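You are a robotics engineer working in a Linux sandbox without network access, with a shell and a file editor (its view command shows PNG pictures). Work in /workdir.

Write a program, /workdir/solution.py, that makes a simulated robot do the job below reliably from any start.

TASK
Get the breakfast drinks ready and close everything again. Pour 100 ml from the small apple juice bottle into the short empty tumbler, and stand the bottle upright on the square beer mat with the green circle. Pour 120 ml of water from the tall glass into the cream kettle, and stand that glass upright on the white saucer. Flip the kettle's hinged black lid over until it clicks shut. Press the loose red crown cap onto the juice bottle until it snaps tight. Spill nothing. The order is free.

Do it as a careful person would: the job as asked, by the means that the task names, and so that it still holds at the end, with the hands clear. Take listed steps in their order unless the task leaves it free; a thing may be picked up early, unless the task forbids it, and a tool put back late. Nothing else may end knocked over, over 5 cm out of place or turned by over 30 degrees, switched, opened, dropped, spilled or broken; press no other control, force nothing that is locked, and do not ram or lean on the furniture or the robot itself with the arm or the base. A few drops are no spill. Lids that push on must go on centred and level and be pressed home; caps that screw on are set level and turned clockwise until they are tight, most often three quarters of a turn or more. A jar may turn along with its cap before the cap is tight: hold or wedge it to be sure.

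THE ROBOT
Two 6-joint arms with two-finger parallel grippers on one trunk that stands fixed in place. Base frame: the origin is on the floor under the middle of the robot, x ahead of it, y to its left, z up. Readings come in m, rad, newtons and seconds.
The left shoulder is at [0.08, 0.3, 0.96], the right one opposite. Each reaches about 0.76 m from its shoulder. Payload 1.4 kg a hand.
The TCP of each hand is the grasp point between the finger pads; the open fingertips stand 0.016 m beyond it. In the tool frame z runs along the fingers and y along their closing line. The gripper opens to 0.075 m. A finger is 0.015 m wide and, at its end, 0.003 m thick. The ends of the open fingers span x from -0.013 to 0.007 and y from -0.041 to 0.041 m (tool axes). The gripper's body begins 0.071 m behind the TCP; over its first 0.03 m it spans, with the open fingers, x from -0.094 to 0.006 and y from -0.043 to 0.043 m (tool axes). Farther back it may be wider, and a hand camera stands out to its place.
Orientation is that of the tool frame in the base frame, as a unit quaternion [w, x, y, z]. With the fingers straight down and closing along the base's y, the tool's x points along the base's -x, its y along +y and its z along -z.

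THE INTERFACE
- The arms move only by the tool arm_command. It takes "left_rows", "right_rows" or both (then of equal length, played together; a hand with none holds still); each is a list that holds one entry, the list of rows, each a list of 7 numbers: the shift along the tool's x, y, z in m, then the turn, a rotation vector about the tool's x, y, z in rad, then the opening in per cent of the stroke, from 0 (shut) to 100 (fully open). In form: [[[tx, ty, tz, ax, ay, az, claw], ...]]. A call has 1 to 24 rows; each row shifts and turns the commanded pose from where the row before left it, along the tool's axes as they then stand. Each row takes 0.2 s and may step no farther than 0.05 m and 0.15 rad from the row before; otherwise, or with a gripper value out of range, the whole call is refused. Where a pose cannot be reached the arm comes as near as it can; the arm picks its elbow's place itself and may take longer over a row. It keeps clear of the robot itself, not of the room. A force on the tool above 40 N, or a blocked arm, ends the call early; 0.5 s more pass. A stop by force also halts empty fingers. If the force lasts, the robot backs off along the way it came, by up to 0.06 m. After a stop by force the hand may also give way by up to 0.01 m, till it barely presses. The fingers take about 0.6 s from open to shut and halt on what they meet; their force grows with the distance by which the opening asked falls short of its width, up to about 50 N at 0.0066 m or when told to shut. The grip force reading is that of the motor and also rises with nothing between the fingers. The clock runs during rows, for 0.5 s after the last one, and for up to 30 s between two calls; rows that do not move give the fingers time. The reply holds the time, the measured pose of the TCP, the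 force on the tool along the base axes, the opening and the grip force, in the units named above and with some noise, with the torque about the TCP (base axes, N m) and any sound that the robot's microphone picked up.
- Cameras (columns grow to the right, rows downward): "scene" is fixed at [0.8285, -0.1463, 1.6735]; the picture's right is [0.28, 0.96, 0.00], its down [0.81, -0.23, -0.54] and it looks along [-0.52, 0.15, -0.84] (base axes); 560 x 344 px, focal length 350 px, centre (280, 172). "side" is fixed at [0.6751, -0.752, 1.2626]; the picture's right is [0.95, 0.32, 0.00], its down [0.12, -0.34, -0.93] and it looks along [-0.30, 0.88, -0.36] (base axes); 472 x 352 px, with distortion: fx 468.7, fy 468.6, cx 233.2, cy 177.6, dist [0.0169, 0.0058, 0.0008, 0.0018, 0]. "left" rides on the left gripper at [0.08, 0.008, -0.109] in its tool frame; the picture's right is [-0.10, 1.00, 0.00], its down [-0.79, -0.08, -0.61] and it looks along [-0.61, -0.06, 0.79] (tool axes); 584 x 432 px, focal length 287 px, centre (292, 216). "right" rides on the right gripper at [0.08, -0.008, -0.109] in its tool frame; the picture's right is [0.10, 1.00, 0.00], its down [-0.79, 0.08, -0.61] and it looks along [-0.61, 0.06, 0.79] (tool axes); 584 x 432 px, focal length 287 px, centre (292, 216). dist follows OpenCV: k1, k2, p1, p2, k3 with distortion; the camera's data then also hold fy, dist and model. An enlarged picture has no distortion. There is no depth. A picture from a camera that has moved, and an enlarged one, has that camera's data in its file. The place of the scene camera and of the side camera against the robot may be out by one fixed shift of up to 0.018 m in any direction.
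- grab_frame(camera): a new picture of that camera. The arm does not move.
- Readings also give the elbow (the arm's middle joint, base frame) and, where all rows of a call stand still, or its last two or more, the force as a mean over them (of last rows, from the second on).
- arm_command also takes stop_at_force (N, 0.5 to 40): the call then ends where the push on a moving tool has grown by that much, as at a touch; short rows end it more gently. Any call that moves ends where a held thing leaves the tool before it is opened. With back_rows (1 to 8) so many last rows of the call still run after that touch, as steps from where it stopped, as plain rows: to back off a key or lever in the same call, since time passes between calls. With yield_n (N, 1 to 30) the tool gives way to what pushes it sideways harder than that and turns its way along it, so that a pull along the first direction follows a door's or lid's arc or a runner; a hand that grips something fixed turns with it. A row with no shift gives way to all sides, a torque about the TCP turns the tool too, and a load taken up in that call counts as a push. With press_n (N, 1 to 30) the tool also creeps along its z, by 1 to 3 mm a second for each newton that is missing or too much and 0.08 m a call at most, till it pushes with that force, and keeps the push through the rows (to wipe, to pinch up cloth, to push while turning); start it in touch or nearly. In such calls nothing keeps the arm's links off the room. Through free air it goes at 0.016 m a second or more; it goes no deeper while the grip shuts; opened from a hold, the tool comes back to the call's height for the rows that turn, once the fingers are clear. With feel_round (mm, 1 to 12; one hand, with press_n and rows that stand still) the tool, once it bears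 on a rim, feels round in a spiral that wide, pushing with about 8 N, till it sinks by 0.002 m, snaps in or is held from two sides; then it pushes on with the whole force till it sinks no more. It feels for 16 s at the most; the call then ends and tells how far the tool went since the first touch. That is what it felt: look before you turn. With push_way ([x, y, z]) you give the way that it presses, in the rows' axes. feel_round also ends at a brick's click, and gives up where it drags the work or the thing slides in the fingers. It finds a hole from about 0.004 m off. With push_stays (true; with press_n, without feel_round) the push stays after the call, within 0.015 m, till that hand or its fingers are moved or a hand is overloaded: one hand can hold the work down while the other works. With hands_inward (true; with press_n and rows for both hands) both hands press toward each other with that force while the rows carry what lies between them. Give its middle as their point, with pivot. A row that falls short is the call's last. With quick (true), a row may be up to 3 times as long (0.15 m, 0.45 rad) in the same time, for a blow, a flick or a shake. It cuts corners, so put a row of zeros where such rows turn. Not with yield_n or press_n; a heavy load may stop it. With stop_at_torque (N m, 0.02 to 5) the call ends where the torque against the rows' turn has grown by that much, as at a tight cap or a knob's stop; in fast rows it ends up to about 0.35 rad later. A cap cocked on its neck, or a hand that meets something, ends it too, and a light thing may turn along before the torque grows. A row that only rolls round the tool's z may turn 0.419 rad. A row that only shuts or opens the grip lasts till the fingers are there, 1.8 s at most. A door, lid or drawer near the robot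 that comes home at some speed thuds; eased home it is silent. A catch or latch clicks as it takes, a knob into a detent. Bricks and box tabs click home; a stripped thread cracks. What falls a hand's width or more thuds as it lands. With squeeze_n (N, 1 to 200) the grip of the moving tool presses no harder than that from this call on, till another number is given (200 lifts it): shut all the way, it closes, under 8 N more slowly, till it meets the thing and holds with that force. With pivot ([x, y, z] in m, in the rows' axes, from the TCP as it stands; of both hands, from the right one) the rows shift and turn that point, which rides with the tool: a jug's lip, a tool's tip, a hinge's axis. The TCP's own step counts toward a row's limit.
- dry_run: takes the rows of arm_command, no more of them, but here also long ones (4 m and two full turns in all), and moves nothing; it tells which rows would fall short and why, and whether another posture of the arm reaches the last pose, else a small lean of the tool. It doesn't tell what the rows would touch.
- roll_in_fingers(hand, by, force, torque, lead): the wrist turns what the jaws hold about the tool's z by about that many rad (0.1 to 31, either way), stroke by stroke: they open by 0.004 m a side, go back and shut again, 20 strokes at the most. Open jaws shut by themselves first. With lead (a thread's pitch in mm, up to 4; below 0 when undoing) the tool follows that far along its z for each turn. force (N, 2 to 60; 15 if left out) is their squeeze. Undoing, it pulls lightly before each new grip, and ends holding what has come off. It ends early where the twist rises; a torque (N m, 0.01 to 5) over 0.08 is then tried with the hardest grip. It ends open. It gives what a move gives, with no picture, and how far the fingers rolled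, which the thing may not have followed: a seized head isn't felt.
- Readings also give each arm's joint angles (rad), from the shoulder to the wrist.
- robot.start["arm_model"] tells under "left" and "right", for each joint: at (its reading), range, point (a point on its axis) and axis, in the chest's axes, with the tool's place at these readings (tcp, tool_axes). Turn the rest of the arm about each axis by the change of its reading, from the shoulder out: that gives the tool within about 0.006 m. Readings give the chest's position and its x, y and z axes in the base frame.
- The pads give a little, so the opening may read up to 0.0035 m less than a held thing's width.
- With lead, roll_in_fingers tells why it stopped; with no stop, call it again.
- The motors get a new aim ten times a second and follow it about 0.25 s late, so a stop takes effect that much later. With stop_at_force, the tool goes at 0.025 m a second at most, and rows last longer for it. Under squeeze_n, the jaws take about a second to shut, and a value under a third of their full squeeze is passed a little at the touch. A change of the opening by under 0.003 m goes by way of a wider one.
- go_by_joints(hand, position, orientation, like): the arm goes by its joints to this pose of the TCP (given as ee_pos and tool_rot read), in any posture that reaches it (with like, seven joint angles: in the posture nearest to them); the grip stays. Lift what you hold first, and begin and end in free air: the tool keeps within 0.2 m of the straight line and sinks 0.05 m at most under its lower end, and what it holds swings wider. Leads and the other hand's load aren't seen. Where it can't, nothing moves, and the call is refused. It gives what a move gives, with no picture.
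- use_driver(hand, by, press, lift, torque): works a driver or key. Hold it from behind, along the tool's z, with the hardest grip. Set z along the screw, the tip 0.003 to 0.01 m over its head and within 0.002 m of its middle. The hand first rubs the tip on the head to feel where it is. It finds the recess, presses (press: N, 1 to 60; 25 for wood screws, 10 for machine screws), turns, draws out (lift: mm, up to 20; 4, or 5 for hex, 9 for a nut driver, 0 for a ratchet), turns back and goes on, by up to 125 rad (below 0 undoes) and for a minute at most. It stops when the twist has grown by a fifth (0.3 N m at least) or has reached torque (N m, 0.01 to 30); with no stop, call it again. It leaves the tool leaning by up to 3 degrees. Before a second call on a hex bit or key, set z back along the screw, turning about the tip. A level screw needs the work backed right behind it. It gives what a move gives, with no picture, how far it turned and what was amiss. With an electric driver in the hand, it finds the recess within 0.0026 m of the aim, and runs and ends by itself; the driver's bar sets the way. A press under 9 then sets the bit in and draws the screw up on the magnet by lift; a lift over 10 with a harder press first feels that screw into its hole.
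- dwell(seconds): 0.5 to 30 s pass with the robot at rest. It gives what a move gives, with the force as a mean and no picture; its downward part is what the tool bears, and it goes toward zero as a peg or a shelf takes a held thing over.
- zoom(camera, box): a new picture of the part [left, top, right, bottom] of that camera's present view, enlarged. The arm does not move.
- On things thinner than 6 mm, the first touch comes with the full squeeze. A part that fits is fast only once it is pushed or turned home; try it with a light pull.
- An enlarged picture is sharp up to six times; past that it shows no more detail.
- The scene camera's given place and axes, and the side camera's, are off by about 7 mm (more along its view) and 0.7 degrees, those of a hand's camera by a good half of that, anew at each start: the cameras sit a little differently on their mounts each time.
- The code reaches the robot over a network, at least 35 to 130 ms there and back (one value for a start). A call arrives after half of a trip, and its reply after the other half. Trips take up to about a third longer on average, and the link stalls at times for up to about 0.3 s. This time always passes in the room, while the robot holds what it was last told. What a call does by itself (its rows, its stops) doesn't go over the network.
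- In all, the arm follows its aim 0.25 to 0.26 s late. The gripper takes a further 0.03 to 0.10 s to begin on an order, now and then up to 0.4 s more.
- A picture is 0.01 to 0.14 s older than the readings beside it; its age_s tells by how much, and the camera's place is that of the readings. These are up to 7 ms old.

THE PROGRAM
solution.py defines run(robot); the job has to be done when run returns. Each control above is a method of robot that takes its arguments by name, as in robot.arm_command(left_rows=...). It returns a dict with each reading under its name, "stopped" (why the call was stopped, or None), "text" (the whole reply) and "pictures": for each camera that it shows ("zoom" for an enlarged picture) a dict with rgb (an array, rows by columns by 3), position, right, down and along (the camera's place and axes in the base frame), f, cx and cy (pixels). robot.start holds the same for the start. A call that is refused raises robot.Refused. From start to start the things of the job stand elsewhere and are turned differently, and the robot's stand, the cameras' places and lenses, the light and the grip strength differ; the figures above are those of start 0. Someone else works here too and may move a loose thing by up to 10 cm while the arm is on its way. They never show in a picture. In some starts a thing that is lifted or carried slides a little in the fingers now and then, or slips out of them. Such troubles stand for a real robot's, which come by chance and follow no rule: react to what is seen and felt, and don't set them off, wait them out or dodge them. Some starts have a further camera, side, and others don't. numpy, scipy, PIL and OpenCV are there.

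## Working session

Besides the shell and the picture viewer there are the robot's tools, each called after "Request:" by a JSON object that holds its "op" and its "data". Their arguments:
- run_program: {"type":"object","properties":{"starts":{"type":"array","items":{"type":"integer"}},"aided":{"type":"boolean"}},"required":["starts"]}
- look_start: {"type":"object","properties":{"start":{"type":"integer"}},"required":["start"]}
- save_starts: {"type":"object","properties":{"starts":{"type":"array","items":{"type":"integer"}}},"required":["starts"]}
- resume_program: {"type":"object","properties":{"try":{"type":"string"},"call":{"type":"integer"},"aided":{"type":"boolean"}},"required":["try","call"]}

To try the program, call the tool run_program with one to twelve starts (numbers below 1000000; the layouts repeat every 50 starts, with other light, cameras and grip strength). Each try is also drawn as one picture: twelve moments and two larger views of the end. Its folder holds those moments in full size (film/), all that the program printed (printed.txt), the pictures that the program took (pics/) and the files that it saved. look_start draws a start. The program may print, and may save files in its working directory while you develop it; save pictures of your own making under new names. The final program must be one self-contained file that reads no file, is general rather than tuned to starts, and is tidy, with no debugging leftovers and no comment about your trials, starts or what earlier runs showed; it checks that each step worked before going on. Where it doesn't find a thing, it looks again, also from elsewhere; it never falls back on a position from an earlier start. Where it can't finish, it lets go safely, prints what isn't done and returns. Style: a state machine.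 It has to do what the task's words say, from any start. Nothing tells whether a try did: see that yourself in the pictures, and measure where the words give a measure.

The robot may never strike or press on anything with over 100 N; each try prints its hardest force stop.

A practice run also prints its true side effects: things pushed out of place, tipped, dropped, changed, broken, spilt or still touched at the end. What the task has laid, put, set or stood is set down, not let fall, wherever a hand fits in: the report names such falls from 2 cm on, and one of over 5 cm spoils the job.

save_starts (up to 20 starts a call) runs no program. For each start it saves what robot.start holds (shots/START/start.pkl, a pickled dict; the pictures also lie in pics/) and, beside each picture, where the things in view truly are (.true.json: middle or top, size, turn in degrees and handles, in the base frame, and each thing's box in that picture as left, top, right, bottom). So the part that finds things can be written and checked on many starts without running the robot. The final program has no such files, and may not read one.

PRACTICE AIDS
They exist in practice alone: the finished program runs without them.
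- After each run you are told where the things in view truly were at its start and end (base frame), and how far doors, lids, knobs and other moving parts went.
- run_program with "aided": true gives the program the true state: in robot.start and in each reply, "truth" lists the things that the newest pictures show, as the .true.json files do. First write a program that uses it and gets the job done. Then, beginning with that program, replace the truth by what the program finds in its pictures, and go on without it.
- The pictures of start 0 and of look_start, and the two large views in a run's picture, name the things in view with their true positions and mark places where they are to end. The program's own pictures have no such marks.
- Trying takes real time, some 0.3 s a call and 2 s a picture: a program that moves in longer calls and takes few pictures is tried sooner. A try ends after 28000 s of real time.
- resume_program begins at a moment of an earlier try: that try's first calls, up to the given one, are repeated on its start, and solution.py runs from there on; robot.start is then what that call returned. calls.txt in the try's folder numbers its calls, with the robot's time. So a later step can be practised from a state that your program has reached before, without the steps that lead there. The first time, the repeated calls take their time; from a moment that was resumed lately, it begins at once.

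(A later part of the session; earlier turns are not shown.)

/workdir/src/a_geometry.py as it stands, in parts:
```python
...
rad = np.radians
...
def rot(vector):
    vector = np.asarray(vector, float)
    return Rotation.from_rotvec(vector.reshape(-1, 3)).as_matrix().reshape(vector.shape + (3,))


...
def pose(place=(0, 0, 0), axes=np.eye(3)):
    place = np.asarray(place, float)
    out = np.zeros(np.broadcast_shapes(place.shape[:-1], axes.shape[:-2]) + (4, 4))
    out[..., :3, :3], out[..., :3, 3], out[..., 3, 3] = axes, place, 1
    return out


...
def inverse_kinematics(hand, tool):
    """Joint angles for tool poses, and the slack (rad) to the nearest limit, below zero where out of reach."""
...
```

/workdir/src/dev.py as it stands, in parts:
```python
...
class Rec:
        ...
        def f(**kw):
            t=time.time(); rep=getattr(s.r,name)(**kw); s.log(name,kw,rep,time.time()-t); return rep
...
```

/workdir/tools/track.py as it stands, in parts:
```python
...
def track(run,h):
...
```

```bash
cd /workdir; ls runs/012_start1 runs/012_start1/pics; cat runs/012_start1/out.txt | cut -c1-260 | tail -50; cat tools/runio.py tools/mont.py tools/truth.py
```

```text
runs/012_start1:
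calls.txt
film
film.png
log.pkl
out.txt
pics
printed.txt
solution.py

runs/012_start1/pics:
000_left.json
000_left.png
000_right.json
000_right.png
000_scene.json
000_scene.png
000_side.json
000_side.png
004_scene.json
004_scene.png
009_left.json
009_left.png
032_zoom.json
032_zoom.png
037_left.json
037_left.png
042_left.json
042_left.png
051_left.json
051_left.png
055_left.json
055_left.png
065_left.json
065_left.png
066_zoom.json
066_zoom.png
067_zoom.json
067_zoom.png
070_zoom.json
070_zoom.png
072_zoom.json
072_zoom.png
075_zoom.json
075_zoom.png
078_zoom.json
078_zoom.png
079_zoom.json
079_zoom.png
[3] left 0.03593194257649837 [ 0.0803  0.0301 -1.5575  0.1015 -1.5955  0.3625  0.0925]
[6]     settle [ 0.6 -0.   0.1] [ 0.2  0.1 -0.4]
[6] ready lid 81.8 err [ 0.6 -0.   0.1] [-14.3, 5.4, -2.8] kettle [0.553, -0.143, 0.844]
[8] 70 lid 56.8 err [-3.8 -1.2  8.9] [-1.6, 0.2, -1.7] kettle [0.553, -0.143, 0.844]
[9]    REPLY arm_command None ['heard: click']
[9] 40 lid -0.0 err [-2.2 -0.3  6.4] [6.3, -3.3, 0.0] kettle [0.553, -0.143, 0.844]
[10] back 70 lid -0.0 err [ 2.1  1.1 -3.1] [-4.6, 1.0, -0.5] kettle [0.553, -0.143, 0.844]
[12] 10 lid -0.0 err [-3.2  1.6 -6.9] [4.9, -1.6, 0.8] kettle [0.553, -0.143, 0.844]
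[13] 0 lid -0.0 err [ -2.8   3.8 -19.3] [0.3, 0.9, 1.5] kettle [0.553, -0.143, 0.844]
[14] press 1 lid -0.0 err [ -2.8   3.6 -18.9] [1.9, -0.9, 2.5] kettle [0.553, -0.143, 0.844]
[15] press 2 lid -0.0 err [ -2.9   3.6 -18.3] [3.3, -0.6, 5.3] kettle [0.553, -0.143, 0.844]
[16] press 4 lid -0.0 err [ -2.    3.4 -17.3] [4.7, -1.7, 6.6] kettle [0.553, -0.143, 0.844]
[17] press 6 lid -0.0 err [ -1.5   2.5 -16.4] [2.4, -1.7, 9.5] kettle [0.553, -0.143, 0.844]
[18] press 9 lid -0.0 err [  0.7   2.3 -14.3] [1.3, -1.0, 11.8] kettle [0.553, -0.143, 0.844]
[19] press 12 lid -0.0 err [  2.1   1.6 -12.4] [-2.1, 2.3, 13.3] kettle [0.553, -0.143, 0.844]
[21] off lid -0.0 err [ 0.4 -0.4 -4.4] [-6.0, 3.8, -1.8] kettle [0.553, -0.143, 0.844]
[24] room 0.02992461750955901
[26]     settle [ 1.8 -5.1  0.4] [ 0.1 -0.1  0.3]
[27]     settle [-0.3  0.9 -0.1] [ 0.2  0.2 -0. ]
[29]     settle [-4.1  4.5 -3.6] [ 0.5  0.6 -0. ]
[30]     settle [-0.3  1.4  1.6] [-0.  -0.  -0.1]
[31]     settle [-0.2  1.1  1.5] [-0.  -0.1 -0.1]
[33]     settle [ 0.2  0.7 -2. ] [-0.  -0.  -0.1]
[34]     settle [-0.1  0.5 -1.9] [-0.  -0.  -0.2]
[35]     settle [-0.3  0.8 -1.6] [ 0.   0.1 -0. ]
[36]     settle [-0.5  0.3 -1.5] [ 0.   0.1 -0. ]
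[37] down cap [0.3, 0.11, 0.75] 0 model [0.3006 0.1097 0.7514] bottle [0.444, 0.188, 0.841] 0 w 0.0496 err [-0.6  0.2 -1.4] [1.0, -1.5, 5.8]
[38] grip cap [0.304, 0.115, 0.75] 0 model [0.2997 0.1084 0.751 ] bottle [0.444, 0.188, 0.841] 0 w 0.0285 err [ 0.3  1.4 -1. ] [2.1, -2.7, 5.7]
[39] up cap [0.3, 0.121, 0.776] 1 model [0.2941 0.1145 0.7778] bottle [0.444, 0.188, 0.841] 0 w 0.0285 err [ 5.7 -4.4 12.1] [0.0, 0.0, -1.8]
[40] room 0.003122493995564064
[41]     settle [ 1.6  1.2 -1.3] [0.  0.3 0.3]
[42]     settle [ 0.1 -0.2 -1.1] [-0.   0.4  0.2]
[42] over cap [0.441, 0.192, 0.976] 4 model [0.4439 0.1882 0.9791] bottle [0.444, 0.188, 0.841] 0 w 0.0285 err [ 0.1 -0.2 -1.1] [-3.8, 1.7, -1.1]
[44]     settle [-1.  -0.1 -2. ] [-0.2  0.2  0.2]
[45]     settle [-0.8  0.  -1.4] [-0.2  0.2 -0. ]
[46]     settle [-0.3  0.4  0.7] [ 0.1 -0.1 -0. ]
[47]     settle [ 1.  -1.2  1.9] [ 0.2 -0.2 -0. ]
[48]     settle [ 0.6 -0.5  0.2] [ 0.1 -0.1  0.1]
[48] aim cap [0.443, 0.19, 0.948] 5 model [0.4454 0.1855 0.9518] bottle [0.444, 0.188, 0.841] 0 w 0.0285 err [ 0.6 -0.5  0.2] [-3.2, 1.0, -1.3]
[49]     settle [ 1.1 -2.   0.5] [ 0.1 -0.1  0.1]
[50]     settle [ 0.1 -1.  -0.1] [0.3 0.1 0.1]
[50] aim cap [0.445, 0.19, 0.949] 4 model [0.4469 0.1839 0.9521] bottle [0.444, 0.188, 0.841] 0 w 0.0285 err [ 0.1 -1.  -0.1] [-3.8, 2.3, -0.1]
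[51]     settle [-0.1 -0.5  0.4] [ 0.1 -0.1  0.1]
[51] aim cap [0.444, 0.187, 0.947] 5 model [0.4461 0.1815 0.9506] bottle [0.444, 0.188, 0.841] 0 w 0.0285 err [-0.1 -0.5  0.4] [-0.3, 0.9, 0.7]
[55] touch cap [0.446, 0.185, 0.94] 4 model [0.4483 0.1793 0.9435] bottle [0.444, 0.188, 0.841] 0 w 0.0285 err [-2.2  1.7 -4.5] [1.4, 0.1, 3.8]
[57] press cap [0.447, 0.186, 0.94] 2 model [0.4494 0.1812 0.9418] bottle [0.444, 0.188, 0.841] 0 w 0.0285 err [-2.9 -0.1 -2.9] [1.1, -1.4, 12.5]
[59] press cap [0.518, 0.175, 0.933] 16 model [0.5156 0.1684 0.9322] bottle [0.486, 0.181, 0.843] 25 w 0.0285 err [-66.1  12.3   6.8] [2.5, -0.9, 13.8]
[61]    REPLY arm_command None ['heard: thud']
[61] open cap [0.424, 0.262, 0.753] 0 model [0.4493 0.1796 0.865 ] bottle [0.538, 0.276, 0.772] 91 w 0.0528 err [-3.2  1.4 74. ] [-0.2, 0.4, -0.7]
[62] off cap [0.424, 0.262, 0.753] 0 model [0.4454 0.1805 0.9073] bottle [0.538, 0.276, 0.772] 91 w 0.0528 err [ 0.4  0.6 81.7] [0.9, -0.6, -2.1]
import pickle,glob,json,os,re,sys
import numpy as np, cv2
from PIL import Image
sys.path.insert(0,'/workdir/src')
def load(run):
    """list of (index,name,kw,reply) with rgb attached to pictures"""
    d=run if os.path.isdir(run) else '/workdir/runs/'+run
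    L=[];fh=open(d+'/log.pkl','rb')
    while True:
        try: e=pickle.load(fh)
        except Exception: break
        L+=e if isinstance(e,list) else [e]
    files=sorted(f for f in glob.glob(d+'/pics/*.png') if re.match(r'\d+_(left|right|scene|side|zoom)\.png',os.path.basename(f)))
    files.sort(key=lambda f:int(os.path.basename(f).split('_')[0]))
    out=[];state={}
    first=[f for f in files if os.path.basename(f).startswith('000_')]; rest=[f for f in files if f not in first]
    k=0
    for i,(name,kw,rep,dt) in enumerate(L):
        state.update({a:b for a,b in rep.items() if a not in('pictures','truth')})
        for c,p in rep['pictures'].items():
            if name=='start': f=d+'/pics/000_%s.png'%c
            else:
                f=rest[k] if k<len(rest) else None; k+=1
            p['file']=f; p['cam']=kw.get('camera',c); p['state']=dict(state); p['truth']=rep.get('truth'); p['i']=i; p['zoom']=(c=='zoom')
        out.append((name,kw,rep))
    return out
def pics(run,cam=None):
    P=[]
    for name,kw,rep in load(run):
        for c,p in rep['pictures'].items():
            if (cam is None or p['cam']==cam) and p['file'] and os.path.exists(p['file']):
                p['rgb']=np.array(Image.open(p['file']).convert('RGB')); P.append(p)
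    return P
def axes(p):
    M=np.array([p['right'],p['down'],p['along']]); U,_,V=np.linalg.svd(M); return U@V
def proj(p,X):
    c=(np.asarray(X)-p['position'])@axes(p).T
    return np.stack([p['cx']+p['f']*c[...,0]/c[...,2],p['cy']+p['f']*c[...,1]/c[...,2]],-1)
import sys
from PIL import Image, ImageDraw
def mont(paths, out, cols=3, scale=1.0, labels=None):
    ims=[Image.open(p).convert('RGB') if isinstance(p,str) else Image.fromarray(p) for p in paths]
    ims=[i.resize((int(i.width*scale),int(i.height*scale)),Image.LANCZOS) for i in ims]
    w=max(i.width for i in ims);h=max(i.height for i in ims)
    rows=(len(ims)+cols-1)//cols
    M=Image.new('RGB',(w*cols,h*rows))
    for k,i in enumerate(ims):
        M.paste(i,((k%cols)*w,(k//cols)*h))
        t=labels[k] if labels else (paths[k][-30:] if isinstance(paths[k],str) else str(k))
        d=ImageDraw.Draw(M); d.rectangle([(k%cols)*w,(k//cols)*h,(k%cols)*w+6*len(str(t))+4,(k//cols)*h+12],fill=(0,0,0)); d.text(((k%cols)*w+2,(k//cols)*h),str(t),fill=(255,255,0))
    M.save(out)
if __name__=='__main__':
    mont(sys.argv[4:],sys.argv[1],int(sys.argv[2]),float(sys.argv[3]))
import json,pickle,glob
import numpy as np
def truth(s):
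    T={}
    for f in glob.glob(f'/workdir/shots/{s}/pics/*.true.json'):
        for t in json.load(open(f))['things']: T[t['name']]=t
    return T
def start(s): return pickle.load(open(f'/workdir/shots/{s}/start.pkl','rb'))
```

```bash
cd /workdir; P=runs/012_start1/pics; python3 tools/mont.py view/a.png 3 0.9 $P/037_left.png $P/042_left.png $P/051_left.png $P/055_left.png $P/065_left.png $P/066_zoom.png $P/067_zoom.png $P/070_zoom.png $P/072_zoom.png; cat runs/012_start10/out.txt | cut -c1-260 | tail -22;  cat runs/012_start20/out.txt | cut -c1-260 | tail -12
```

```text
[12] press 1 lid -0.0 err [-2.  -2.4 -9.1] [-3.4, -0.8, 2.5] kettle [0.61, -0.106, 0.844]
[13] press 2 lid -0.0 err [-2.  -2.  -8.9] [-4.0, -1.4, 3.3] kettle [0.61, -0.106, 0.844]
[14] press 4 lid -0.0 err [-2.1 -1.6 -8.5] [2.4, -0.6, 7.0] kettle [0.61, -0.106, 0.844]
[15] press 6 lid -0.0 err [-2.1 -1.6 -7.4] [-1.0, -1.7, 7.9] kettle [0.61, -0.106, 0.844]
[16] press 9 lid -0.0 err [-1.9 -0.7 -6.3] [-6.3, -0.5, 8.4] kettle [0.61, -0.106, 0.844]
[17] press 12 lid -0.0 err [-1.6 -1.2 -5.4] [-0.4, -2.0, 14.5] kettle [0.61, -0.106, 0.844]
[19] off lid -0.0 err [ 0.8 -3.  -0.3] [-10.2, -2.0, -4.2] kettle [0.61, -0.106, 0.844]
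[22] room 0.02327681471972308
[24]     settle [ 0.4 -5.1 -1. ] [-0.2 -0.1 -0.1]
[25]     settle [-0.2  0.3 -0.8] [-0.   0.1  0.1]
[27]     settle [-3.2  3.6 -3.5] [ 0.2  0.5 -0. ]
[28]     settle [-1.1  1.9 -0.9] [ 0.2  0.5 -0.1]
[29]     settle [0.6 0.2 1.6] [-0.1 -0.   0.1]
[31]     settle [-0.3  0.5 -1.6] [-0.1 -0.   0.2]
[32]     settle [-0.1  0.7 -1.6] [-0.1 -0.   0.2]
[33]     settle [-0.3  0.5 -1.5] [ 0.  -0.1  0.1]
[34]     settle [-0.3  0.5 -1.5] [ 0.2 -0.2 -0. ]
[35] down cap [0.3, 0.11, 0.75] 0 model [0.3    0.1091 0.7514] bottle [0.501, 0.098, 0.841] 0 w 0.0501 err [ 0.   0.8 -1.4] [1.4, -0.8, 7.9]
[36] grip cap [0.297, 0.113, 0.752] 4 model [0.2953 0.1147 0.7508] bottle [0.501, 0.098, 0.841] 0 w 0.0286 err [ 4.5 -4.6 -0.8] [2.6, 0.1, 8.3]
[37] up cap [0.297, 0.113, 0.776] 4 model [0.2945 0.1149 0.7757] bottle [0.501, 0.098, 0.841] 0 w 0.0286 err [ 5.3 -4.8 14.3] [0.3, 0.4, -2.4]
[38] room -0.07447508292553663
[40]     settle [43.1 -1.2 37.5] [  0.3   0.5 -33. ]
[17] press 12 lid -0.0 err [1.3 0.6 2.3] [2.7, -0.3, 13.2] kettle [0.64, -0.093, 0.844]
[19] off lid -0.0 err [ 2.5 -0.2 -2.5] [1.4, 0.7, 1.2] kettle [0.64, -0.093, 0.844]
[22] room 0.026062383491333753
[25]     settle [-0.7 -1.7 -1.9] [ 0.2  0.4 -0.6]
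[26]     settle [ 0.4 -0.5 -0.5] [-0.1  0.1 -0.1]
[28]     settle [-1.9  2.9 -3.4] [0.3 0.4 0. ]
[29]     settle [0.1 0.5 0.2] [-0.2  0.1  0.1]
[31]     settle [-0.6  0.7 -0.5] [-0.   0.3  0.1]
[31] down cap [0.35, 0.11, 0.75] 0 model [0.3507 0.1093 0.7505] bottle [0.451, 0.236, 0.841] 0 w 0.0499 err [-0.6  0.7 -0.5] [-2.1, 2.3, 3.4]
[32] grip cap [0.356, 0.106, 0.75] 1 model [0.3514 0.1082 0.7504] bottle [0.451, 0.236, 0.841] 0 w 0.0285 err [-1.3  1.8 -0.4] [-1.6, 0.5, 2.2]
[33] up cap [0.349, 0.111, 0.779] 2 model [0.3449 0.1144 0.7799] bottle [0.451, 0.236, 0.841] 0 w 0.0285 err [ 4.9 -4.2 10.1] [1.1, -0.7, -2.5]
[34] room 0.004753540291888363
```

View /workdir/view/a.png

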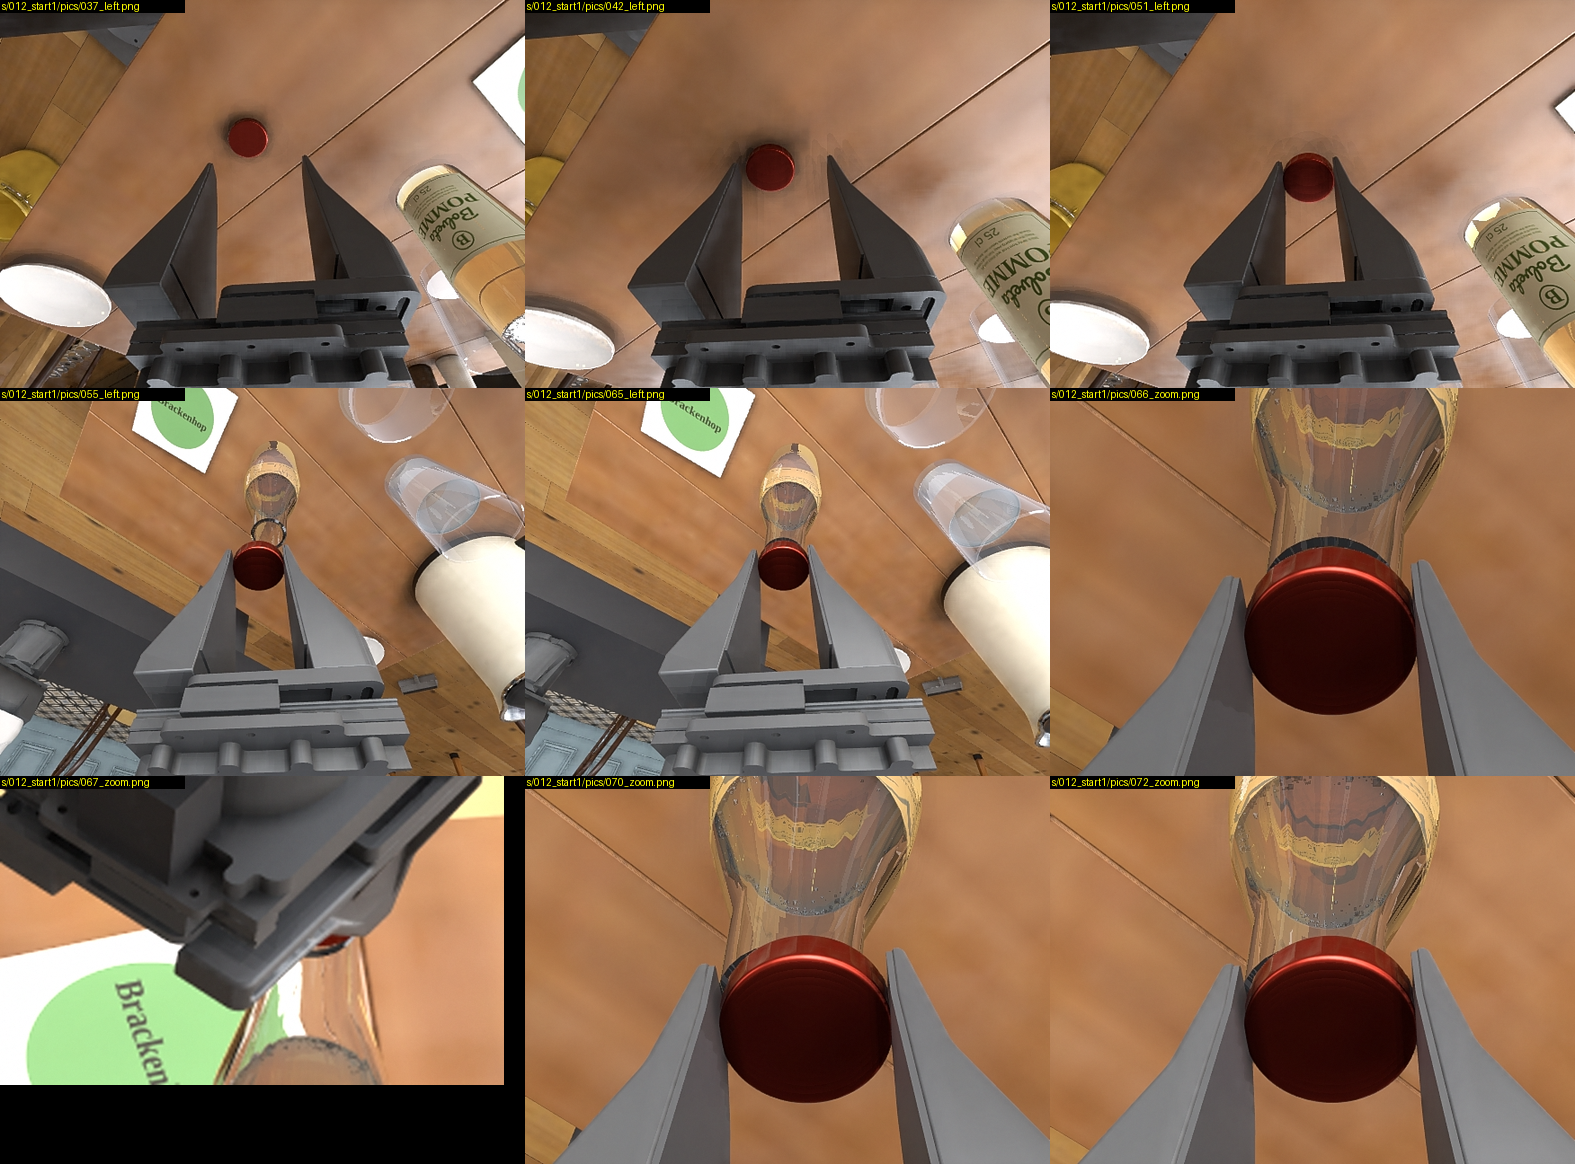

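```bash
cd /workdir; cat tools/track.py tools/build.sh; cat src/exp5.py; cat runs/012_start1/printed.txt | tail -20
```

```text
import sys; sys.path.insert(0,'/workdir/tools')
from runio import *
exec(open('/workdir/src/a_geometry.py').read())
np.set_printoptions(precision=4,suppress=True,linewidth=220)
def rd(r,h):
    w,x,y,z=r[h+'_tool_rot']; return pose(r[h+'_ee_pos'],Rotation.from_quat([x,y,z,w]).as_matrix())
def track(run,h):
    L=load(run); aim=rd(L[0][2],h); out=[]
    for i,(n,kw,r) in enumerate(L):
        if n=='arm_command' and h+'_rows' in kw:
            for row in kw[h+'_rows'][0]: aim=aim@pose(row[:3],rot(np.array(row[3:6])))
            if r['stopped']: aim=rd(r,h)
        if n in('arm_command','dwell') and (n=='dwell' or h+'_rows' in kw):
            out.append((i,n,kw,r,aim.copy(),rd(r,h)))
    return out
if __name__=='__main__':
    h=sys.argv[2]; a,b=int(sys.argv[3]),int(sys.argv[4])
    for i,n,kw,r,aim,m in track(sys.argv[1],h):
        if a<=i<=b:
            qa=inverse_kinematics(h,aim)[0]; qm=inverse_kinematics(h,m)[0]
            print(i,n[:3],len(kw.get(h+'_rows',[[]])[0]),'t',r['time'],'aim',aim[:3,3].round(3),'err',((aim-m)[:3,3]*1e3).round(1),'dq',np.degrees(qa-qm).round(1),'F',r[h+'_contact_force'],'S' if r['stopped'] else '')
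#!/bin/bash
cd /workdir/src; cat "$@" > /workdir/solution.py; python3 -m py_compile /workdir/solution.py
def weigh(a,cycles=2):
    g0=a.goal; q0=a.joints(g0); d=rad([0,0.9,1.1,2.0,0,0])*-1; out=[]
    at=lambda s:links(a.hand,q0+np.array(s)[:,None]*d)[3]
    for k in range(cycles):
        for sg in (-1,1):
            a.play(at(np.array([-0.5,-1,-1.4,-1.4,-1.2,-0.9,-0.6,-0.4,-0.25,-0.12,-0.05,0,0,0,0])*sg))
            if a.reply['stopped']: return
            qm=a.joints(a.reading); lv=lever_arms(a.hand,qm,a.load_point); dq=a.joints(a.aim)-qm
            ez=(apply(a.aim,[a.load_point])-apply(a.reading,[a.load_point]))[0,2]
            out.append(ez/(lv**2/STIFFNESS).sum())
            say('   weigh',sg,'dq',np.degrees(dq).round(2),'ez %.1f'%(ez*1e3),'W %.3f'%out[-1],(dq*STIFFNESS/lv)[1:4].round(2),a.reply.get(a.hand+'_mean force'))
    say('WEIGHT %.3f'%np.mean(out),np.reshape(out,(-1,2)).mean(1)); return np.mean(out)
def run(robot):
    robot=Rec(robot); A={h:Arm(robot,h) for h in SIDE}; E=Eyes(robot)
    for h in SIDE: A[h].follow([shifted(A[h].aim,[-0.08,0,0.1]),PARKP[h]])
    E.grab('scene'); S=which_start(robot.T)
    V6={8:[(80,5,5),(80,4,10)],10:[(76,5,10),(82,4,5)],0:[(76,10,10),(78,3,15)],1:[(85,5,3)],2:[(72,3,-15)],7:[(78,4,15)]}[S]
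    W=things_of(robot.T)
    name='glass'; rec,stand,tr=('kettle','saucer',rad([54,85])); V=VESSELS[name]
    m,h,g,ms=plan_transfer(W,LID_OPEN,PARK,name,rec,stand,tr); a=A[h]; say(S,name,h,m,ms)
    def tell(what):
        t=robot.T[NAMES[name]]; say(what,'true',t['centre'],t['tilt'],'model',apply(a.reading@g,[[0,0,V.height/2]])[0].round(3),'%.1f'%np.degrees(np.arccos((a.reading@g)[2,2])),'w',a.width,'err',(a.error()[:3]*1e3).round(1),'lag %.1f'%(1e3*gap_between(a.aim,a.reading)[0]))
    def level():
        E.zoom('side',(a.reading@g)[:3,3]+UP*V.height/2,0.095)
    sp=Space(h,W,LID_OPEN,PARK,[name]); full=Space(h,W,LID_OPEN,PARK)
    tool,away,m=plan_stand(sp,name,W[name][:3,3],g)
    E.zoom('side',W[name][:3,3]+UP*V.height/2,0.095)
    a.follow(full.route(a.goal,shifted(tool,away),hand_balls())); a.settle()
    a.follow([tool],speed=0.06); a.settle(); tell('before')
    a.grip(0); tell('gripped'); a.load_point=apply(g,[[0,0,0.065]])[0]; a.trim=np.zeros(6)
    a.follow([shifted(tool,0.005*UP)],weight=4.4); tell('taken')
    a.follow([shifted(tool,0.07*UP)],speed=0.06); tell('lifted')
    home=a.goal; w=weigh(a,3); a.weight=w or a.weight
    P,m=plan_pour(sp,name,rec,W[rec][:3,3],g,tr); P.short=np.maximum(P.short,0.015); say('pour',m,np.degrees([P.way,P.turn]),P.gap,P.short)
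    gi=np.linalg.inv(g); at=lambda t:P.vessel_pose(W[rec][:3,3],rad(t))@gi
    hb,ld=hand_balls(2*V.radius),balls_in_hand(name,g)
    for k,(peak,up,hold) in enumerate(V6):
        a.follow(sp.route(a.goal,at(0.),hb,ld,level=True),speed=0.14,spin=0.5); tell('ready')
        t0=54. if k==0 else 62.
        a.follow([at(t) for t in np.linspace(0,t0,12)],speed=0.1,spin=0.4); a.settle(0.004,2); tell('tilted')
        ts=list(np.linspace(t0,peak,up+1)[1:])+([peak]*hold if hold>0 else list(np.linspace(peak,80,-hold+1)[1:]))
        ts+=list(np.linspace(ts[-1],t0-2,5)[1:]); ts=np.array(ts)
        drop=(0.9 if k==0 else 0.3)*np.clip((np.arange(len(ts))-2)/(len(ts)-5),0,1)
        a.play([at(t) for t in ts],a.weight-drop); tell('poured')
        a.follow([at(u) for u in np.linspace(ts[-1],0,12)],speed=0.1,spin=0.4); tell('back'); a.trim=np.zeros(6)
        a.follow(sp.route(a.goal,home,hb,ld,level=True),speed=0.14,spin=0.5); tell('home')
        w=weigh(a,2); a.weight=w or a.weight; level()
    q=Rotation.from_matrix(a.aim[:3,:3]).as_quat()
    try:
        a.take(robot.go_by_joints(hand=h,position=[float(v) for v in a.aim[:3,3]],orientation=[float(v) for v in np.roll(q,1)])); tell('by joints')
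    except robot.Refused as e: say('refused',e)
    a.follow([shifted(tool,0.012*UP)],speed=0.06); tell('low'); a.settle(0.003,2)
    a.follow([shifted(tool,-0.002*UP)],speed=0.03); tell('down')
    a.follow([a.goal],weight=0); tell('unloaded')
    a.grip(100); tell('open'); a.trim=np.zeros(6)
    a.follow([shifted(tool,away)],speed=0.06); tell('away')
    E.zoom('side',W[name][:3,3]+UP*V.height/2,0.095)
    W=things_of(robot.T); full=Space(h,W,LID_OPEN,PARK)
    c=np.array([[x,y,TABLE_Z+0.05] for x in np.arange(0.35,0.66,0.02) for y in np.arange(-0.1,0.3,0.02)])
    T=pose(c,tool_axes(bearing(c-arm_base(h)),rad(50))); room=np.minimum(full.room(T,hand_balls(0)),0.04)+0.02*np.linalg.norm(c-arm_base(h),axis=1)
    top=T[room.argmax()]; a.grip(0); a.follow(full.route(a.goal,top,hand_balls(0)))
    for dz in [0.04,0.06,0.08]+list(np.arange(0.09,0.17,0.005)):
        a.follow([shifted(top,-dz*UP)],speed=0.1); say('press',dz,'lag %.1f %.1f'%(1e3*gap_between(a.aim,a.reading)[0],np.degrees(gap_between(a.aim,a.reading)[1])),np.degrees(a.joints(a.aim)-a.joints(a.reading)).round(1),a.reading[:3,3],a.reply[h+'_contact_force'])
        if a.reply['stopped']: break
    a.follow([top])
```

```bash
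cd /workdir; cat > tools/fric.py <<'E'
import sys; sys.path.insert(0,'/workdir/tools')
from track import *
for run in ['005_start0','005_start2','005_start7','012_start1','012_start10','012_start20','006_start1','006_start5']:
  for h in ['left','right']:
    T=track(run,h); rows=[]
    for (i0,n0,k0,r0,a0,m0),(i,n,kw,r,aim,m) in zip(T[:-1],T[1:]):
        qa=inverse_kinematics(h,aim)[0]; qm=inverse_kinematics(h,m)[0]; q0=inverse_kinematics(h,m0)[0]
        if n!='arm_command' or r['stopped'] or np.abs(qa-qm).max()>rad(2.5): continue
        R=np.array(kw[h+'_rows'][0]); prev=aim.copy()
        for row in R[::-1][:2]: prev=prev@np.linalg.inv(pose(row[:3],rot(row[3:6])))
        d=qa-inverse_kinematics(h,prev)[0]
        rows.append(np.r_[np.degrees(qa-qm),np.degrees(d),np.degrees(qm-q0)])
    rows=np.array(rows)
    if len(rows)<8: continue
    s=''
    for j in range(6):
        up=(rows[:,6+j]>0.1)&(rows[:,12+j]>1); dn=(rows[:,6+j]<-0.1)&(rows[:,12+j]<-1)
        s+=' | %5.2f(%.2f) %5.2f(%.2f)'%(np.median(rows[up,j]),rows[up,j].std(),np.median(rows[dn,j]),rows[dn,j].std())
    print(run,h[0],len(rows),s)
E
python3 tools/fric.py 2>/dev/null; python3 tools/track.py 012_start1 left 26 56
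```

```text
005_start0 l 15  |  0.15(0.40) -0.24(0.19) |  0.27(0.24)  0.22(0.32) |  0.27(0.21) -0.62(0.25) |  0.44(0.26) -0.19(0.32) |  0.30(0.22) -0.25(0.27) |  0.31(0.37) -0.30(0.26)
005_start0 r 15  |  0.14(0.30) -0.08(0.21) |  0.52(0.22) -0.26(0.22) |  0.45(0.26) -0.74(0.23) |  0.44(0.05) -0.43(0.33) |  0.19(0.16) -0.15(0.20) |  0.03(0.25) -0.12(0.22)
005_start2 l 15  | -0.01(0.27) -0.22(0.16) |  0.32(0.21)  0.04(0.30) |  0.11(0.23) -0.70(0.14) |  0.51(0.23) -0.02(0.03) |  0.38(0.17) -0.29(0.20) |  0.38(0.20) -0.30(0.17)
005_start2 r 15  |  0.40(0.15)  0.02(0.27) |  0.35(0.23) -0.07(0.12) |  0.25(0.18) -0.66(0.19) |  0.28(0.17) -0.22(0.17) |  0.13(0.13) -0.25(0.24) |  0.39(0.17) -0.21(0.23)
005_start7 l 15  | -0.00(0.38) -0.12(0.31) |  0.37(0.24)  0.03(0.25) |  0.57(0.36) -0.50(0.21) |  0.59(0.26) -0.50(0.30) |  0.29(0.14) -0.22(0.21) |  0.35(0.37) -0.41(0.29)
005_start7 r 15  |  0.04(0.38) -0.50(0.42) |  0.38(0.17) -0.20(0.30) |  0.36(0.29) -0.83(0.35) |  0.60(0.21) -0.20(0.24) |  0.56(0.35)  0.01(0.27) |  0.25(0.39) -0.31(0.38)
012_start1 l 37  |  0.27(0.22) -0.23(0.11) |  0.71(0.19) -0.85(0.19) |  0.13(0.14) -0.53(0.69) |  0.69(0.82) -0.19(0.28) |  0.34(0.29) -0.45(0.10) |  0.21(0.24) -0.59(0.26)
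012_start10 l 13  |   nan(nan) -0.66(0.00) |  0.63(0.20) -0.71(0.00) |  0.37(0.00) -0.27(0.00) |  0.27(0.04) -0.62(0.24) |   nan(nan)   nan(nan) |  0.39(0.00) -0.54(0.00)
012_start10 r 14  |  0.30(0.08) -0.25(0.00) |  0.98(0.18) -0.53(0.30) | -0.09(0.18) -0.87(0.68) |  0.47(0.26)   nan(nan) |  0.42(0.00) -0.27(0.10) |   nan(nan) -0.22(0.07)
012_start20 l 9  |   nan(nan) -0.13(0.12) |  0.62(0.23) -0.83(0.00) |  0.21(0.05) -0.34(0.01) |  0.20(0.00) -0.15(0.08) |   nan(nan) -0.11(0.00) |  0.53(0.18)   nan(nan)
012_start20 r 13  |  0.12(0.07)  0.10(0.00) |  0.76(0.16)   nan(nan) |   nan(nan) -0.68(0.27) |  0.60(0.63) -0.44(0.00) |  0.52(0.00) -0.49(0.06) |  0.26(0.00) -0.36(0.00)
26 arm 21 t 55.2 aim [0.298 0.112 0.82 ] err [ 1.8 -5.1  0.4] dq [-0.5  0.7 -1.2  0.4  0.1 -0.8] F [-4.7, 5.2, -0.2] 
27 arm 2 t 56.2 aim [0.299 0.108 0.821] err [ 1.1 -3.2  0.2] dq [-0.3  0.7 -1.   0.6  0.2 -0.6] F [-3.0, 3.2, 0.5] 
29 arm 7 t 58.3 aim [0.299 0.108 0.775] err [-2.7  0.4 -3.7] dq [-0.2  0.7  0.1 -0.1  0.1 -0.5] F [0.5, 0.7, 2.3] 
30 arm 2 t 59.3 aim [0.296 0.111 0.773] err [-2.1  0.9 -1.3] dq [-0.1  0.2  0.1  0.2  0.1 -0.3] F [-0.5, 1.1, 0.4] 
31 arm 2 t 60.3 aim [0.296 0.113 0.774] err [-2.3  1.8 -0.2] dq [-0.1 -0.1  0.4  0.2  0.1 -0.1] F [1.0, -1.1, 0.3] 
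33 arm 5 t 62.0 aim [0.296 0.113 0.759] err [-1.9  1.4 -3.7] dq [-0.1  0.6  0.2 -0.3  0.1 -0.1] F [-0.6, -0.6, 3.9] 
34 arm 2 t 63.0 aim [0.296 0.113 0.757] err [-2.1  1.8 -5.1] dq [-0.1  0.8  0.4 -0.6  0.1  0.1] F [-0.1, 0.1, 2.6] 
35 arm 2 t 63.9 aim [0.296 0.114 0.756] err [-2.4  2.6 -6.4] dq [ 0.   0.9  0.5 -0.8  0.1  0.2] F [0.7, -0.4, 5.5] 
36 arm 2 t 65.0 aim [0.295 0.114 0.754] err [-2.9  2.8 -7.5] dq [ 0.   1.1  0.5 -1.   0.   0.2] F [1.6, -1.5, 6.4] 
37 arm 2 t 66.0 aim [0.295 0.115 0.753] err [-3.4  2.9 -8.6] dq [-0.   1.3  0.6 -1.1  0.1 -0.1] F [1.0, -1.5, 5.8] 
38 arm 4 t 67.6 aim [0.295 0.115 0.753] err [-2.5  4.1 -8.2] dq [-0.1  1.3  0.5 -0.9  0.7 -0.1] F [2.1, -2.7, 5.7] 
39 arm 7 t 69.5 aim [0.296 0.114 0.793] err [ 3.7 -2.3  4.7] dq [ 0.1 -0.6 -0.5  0.3  0.1 -0.1] F [0.0, 0.0, -1.8] 
41 arm 17 t 73.7 aim [0.446 0.19  0.988] err [ 1.6  1.2 -1.3] dq [ 0.3  0.5 -0.5  0.2 -0.1 -0.1] F [-7.6, 2.0, -3.1] 
42 arm 2 t 74.7 aim [0.447 0.191 0.987] err [ 1.4  0.8 -2.2] dq [ 0.3  0.8 -0.8  0.5 -0.2 -0.2] F [-3.8, 1.7, -1.1] 
44 arm 6 t 76.6 aim [0.447 0.191 0.957] err [ 0.3  0.9 -3. ] dq [ 0.3  0.3  0.1 -0.2 -0.3 -0.2] F [1.8, -1.1, 1.2] 
45 arm 2 t 77.6 aim [0.447 0.191 0.956] err [-0.3  0.9 -4. ] dq [ 0.3  0.3  0.4 -0.3 -0.5 -0.1] F [-2.6, 1.1, 0.1] 
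46 arm 2 t 78.6 aim [0.446 0.191 0.955] err [-0.4  1.4 -3. ] dq [ 0.3  0.2  0.4 -0.2 -0.3 -0.1] F [1.5, -1.2, 1.3] 
47 arm 1 t 79.4 aim [0.448 0.188 0.959] err [ 0.9 -0.2 -1.9] dq [ 0.1  0.5 -0.4  0.1 -0.2 -0.3] F [-7.9, 3.1, -3.5] 
48 arm 2 t 80.4 aim [0.449 0.187 0.96 ] err [ 1.4 -0.5 -2.1] dq [ 0.   0.7 -0.6  0.1 -0.1 -0.4] F [-3.2, 1.0, -1.3] 
49 arm 1 t 81.2 aim [0.45  0.185 0.96 ] err [ 1.9 -2.  -1.8] dq [-0.1  0.9 -1.   0.3 -0.1 -0.6] F [-4.9, 1.8, -1.7] 
50 arm 2 t 82.2 aim [0.451 0.184 0.961] err [ 1.7 -2.6 -2. ] dq [-0.3  1.2 -1.3  0.6  0.1 -0.8] F [-3.8, 2.3, -0.1] 
51 arm 1 t 83.0 aim [0.45  0.182 0.96 ] err [ 1.5 -2.1 -1.5] dq [-0.2  0.9 -1.   0.3  0.  -0.7] F [-0.3, 0.9, 0.7] 
55 arm 6 t 85.0 aim [0.45  0.182 0.948] err [-0.6  0.1 -6.4] dq [ 0.1  0.6  0.4 -0.3 -0.3  0.1] F [1.4, 0.1, 3.8] 
```

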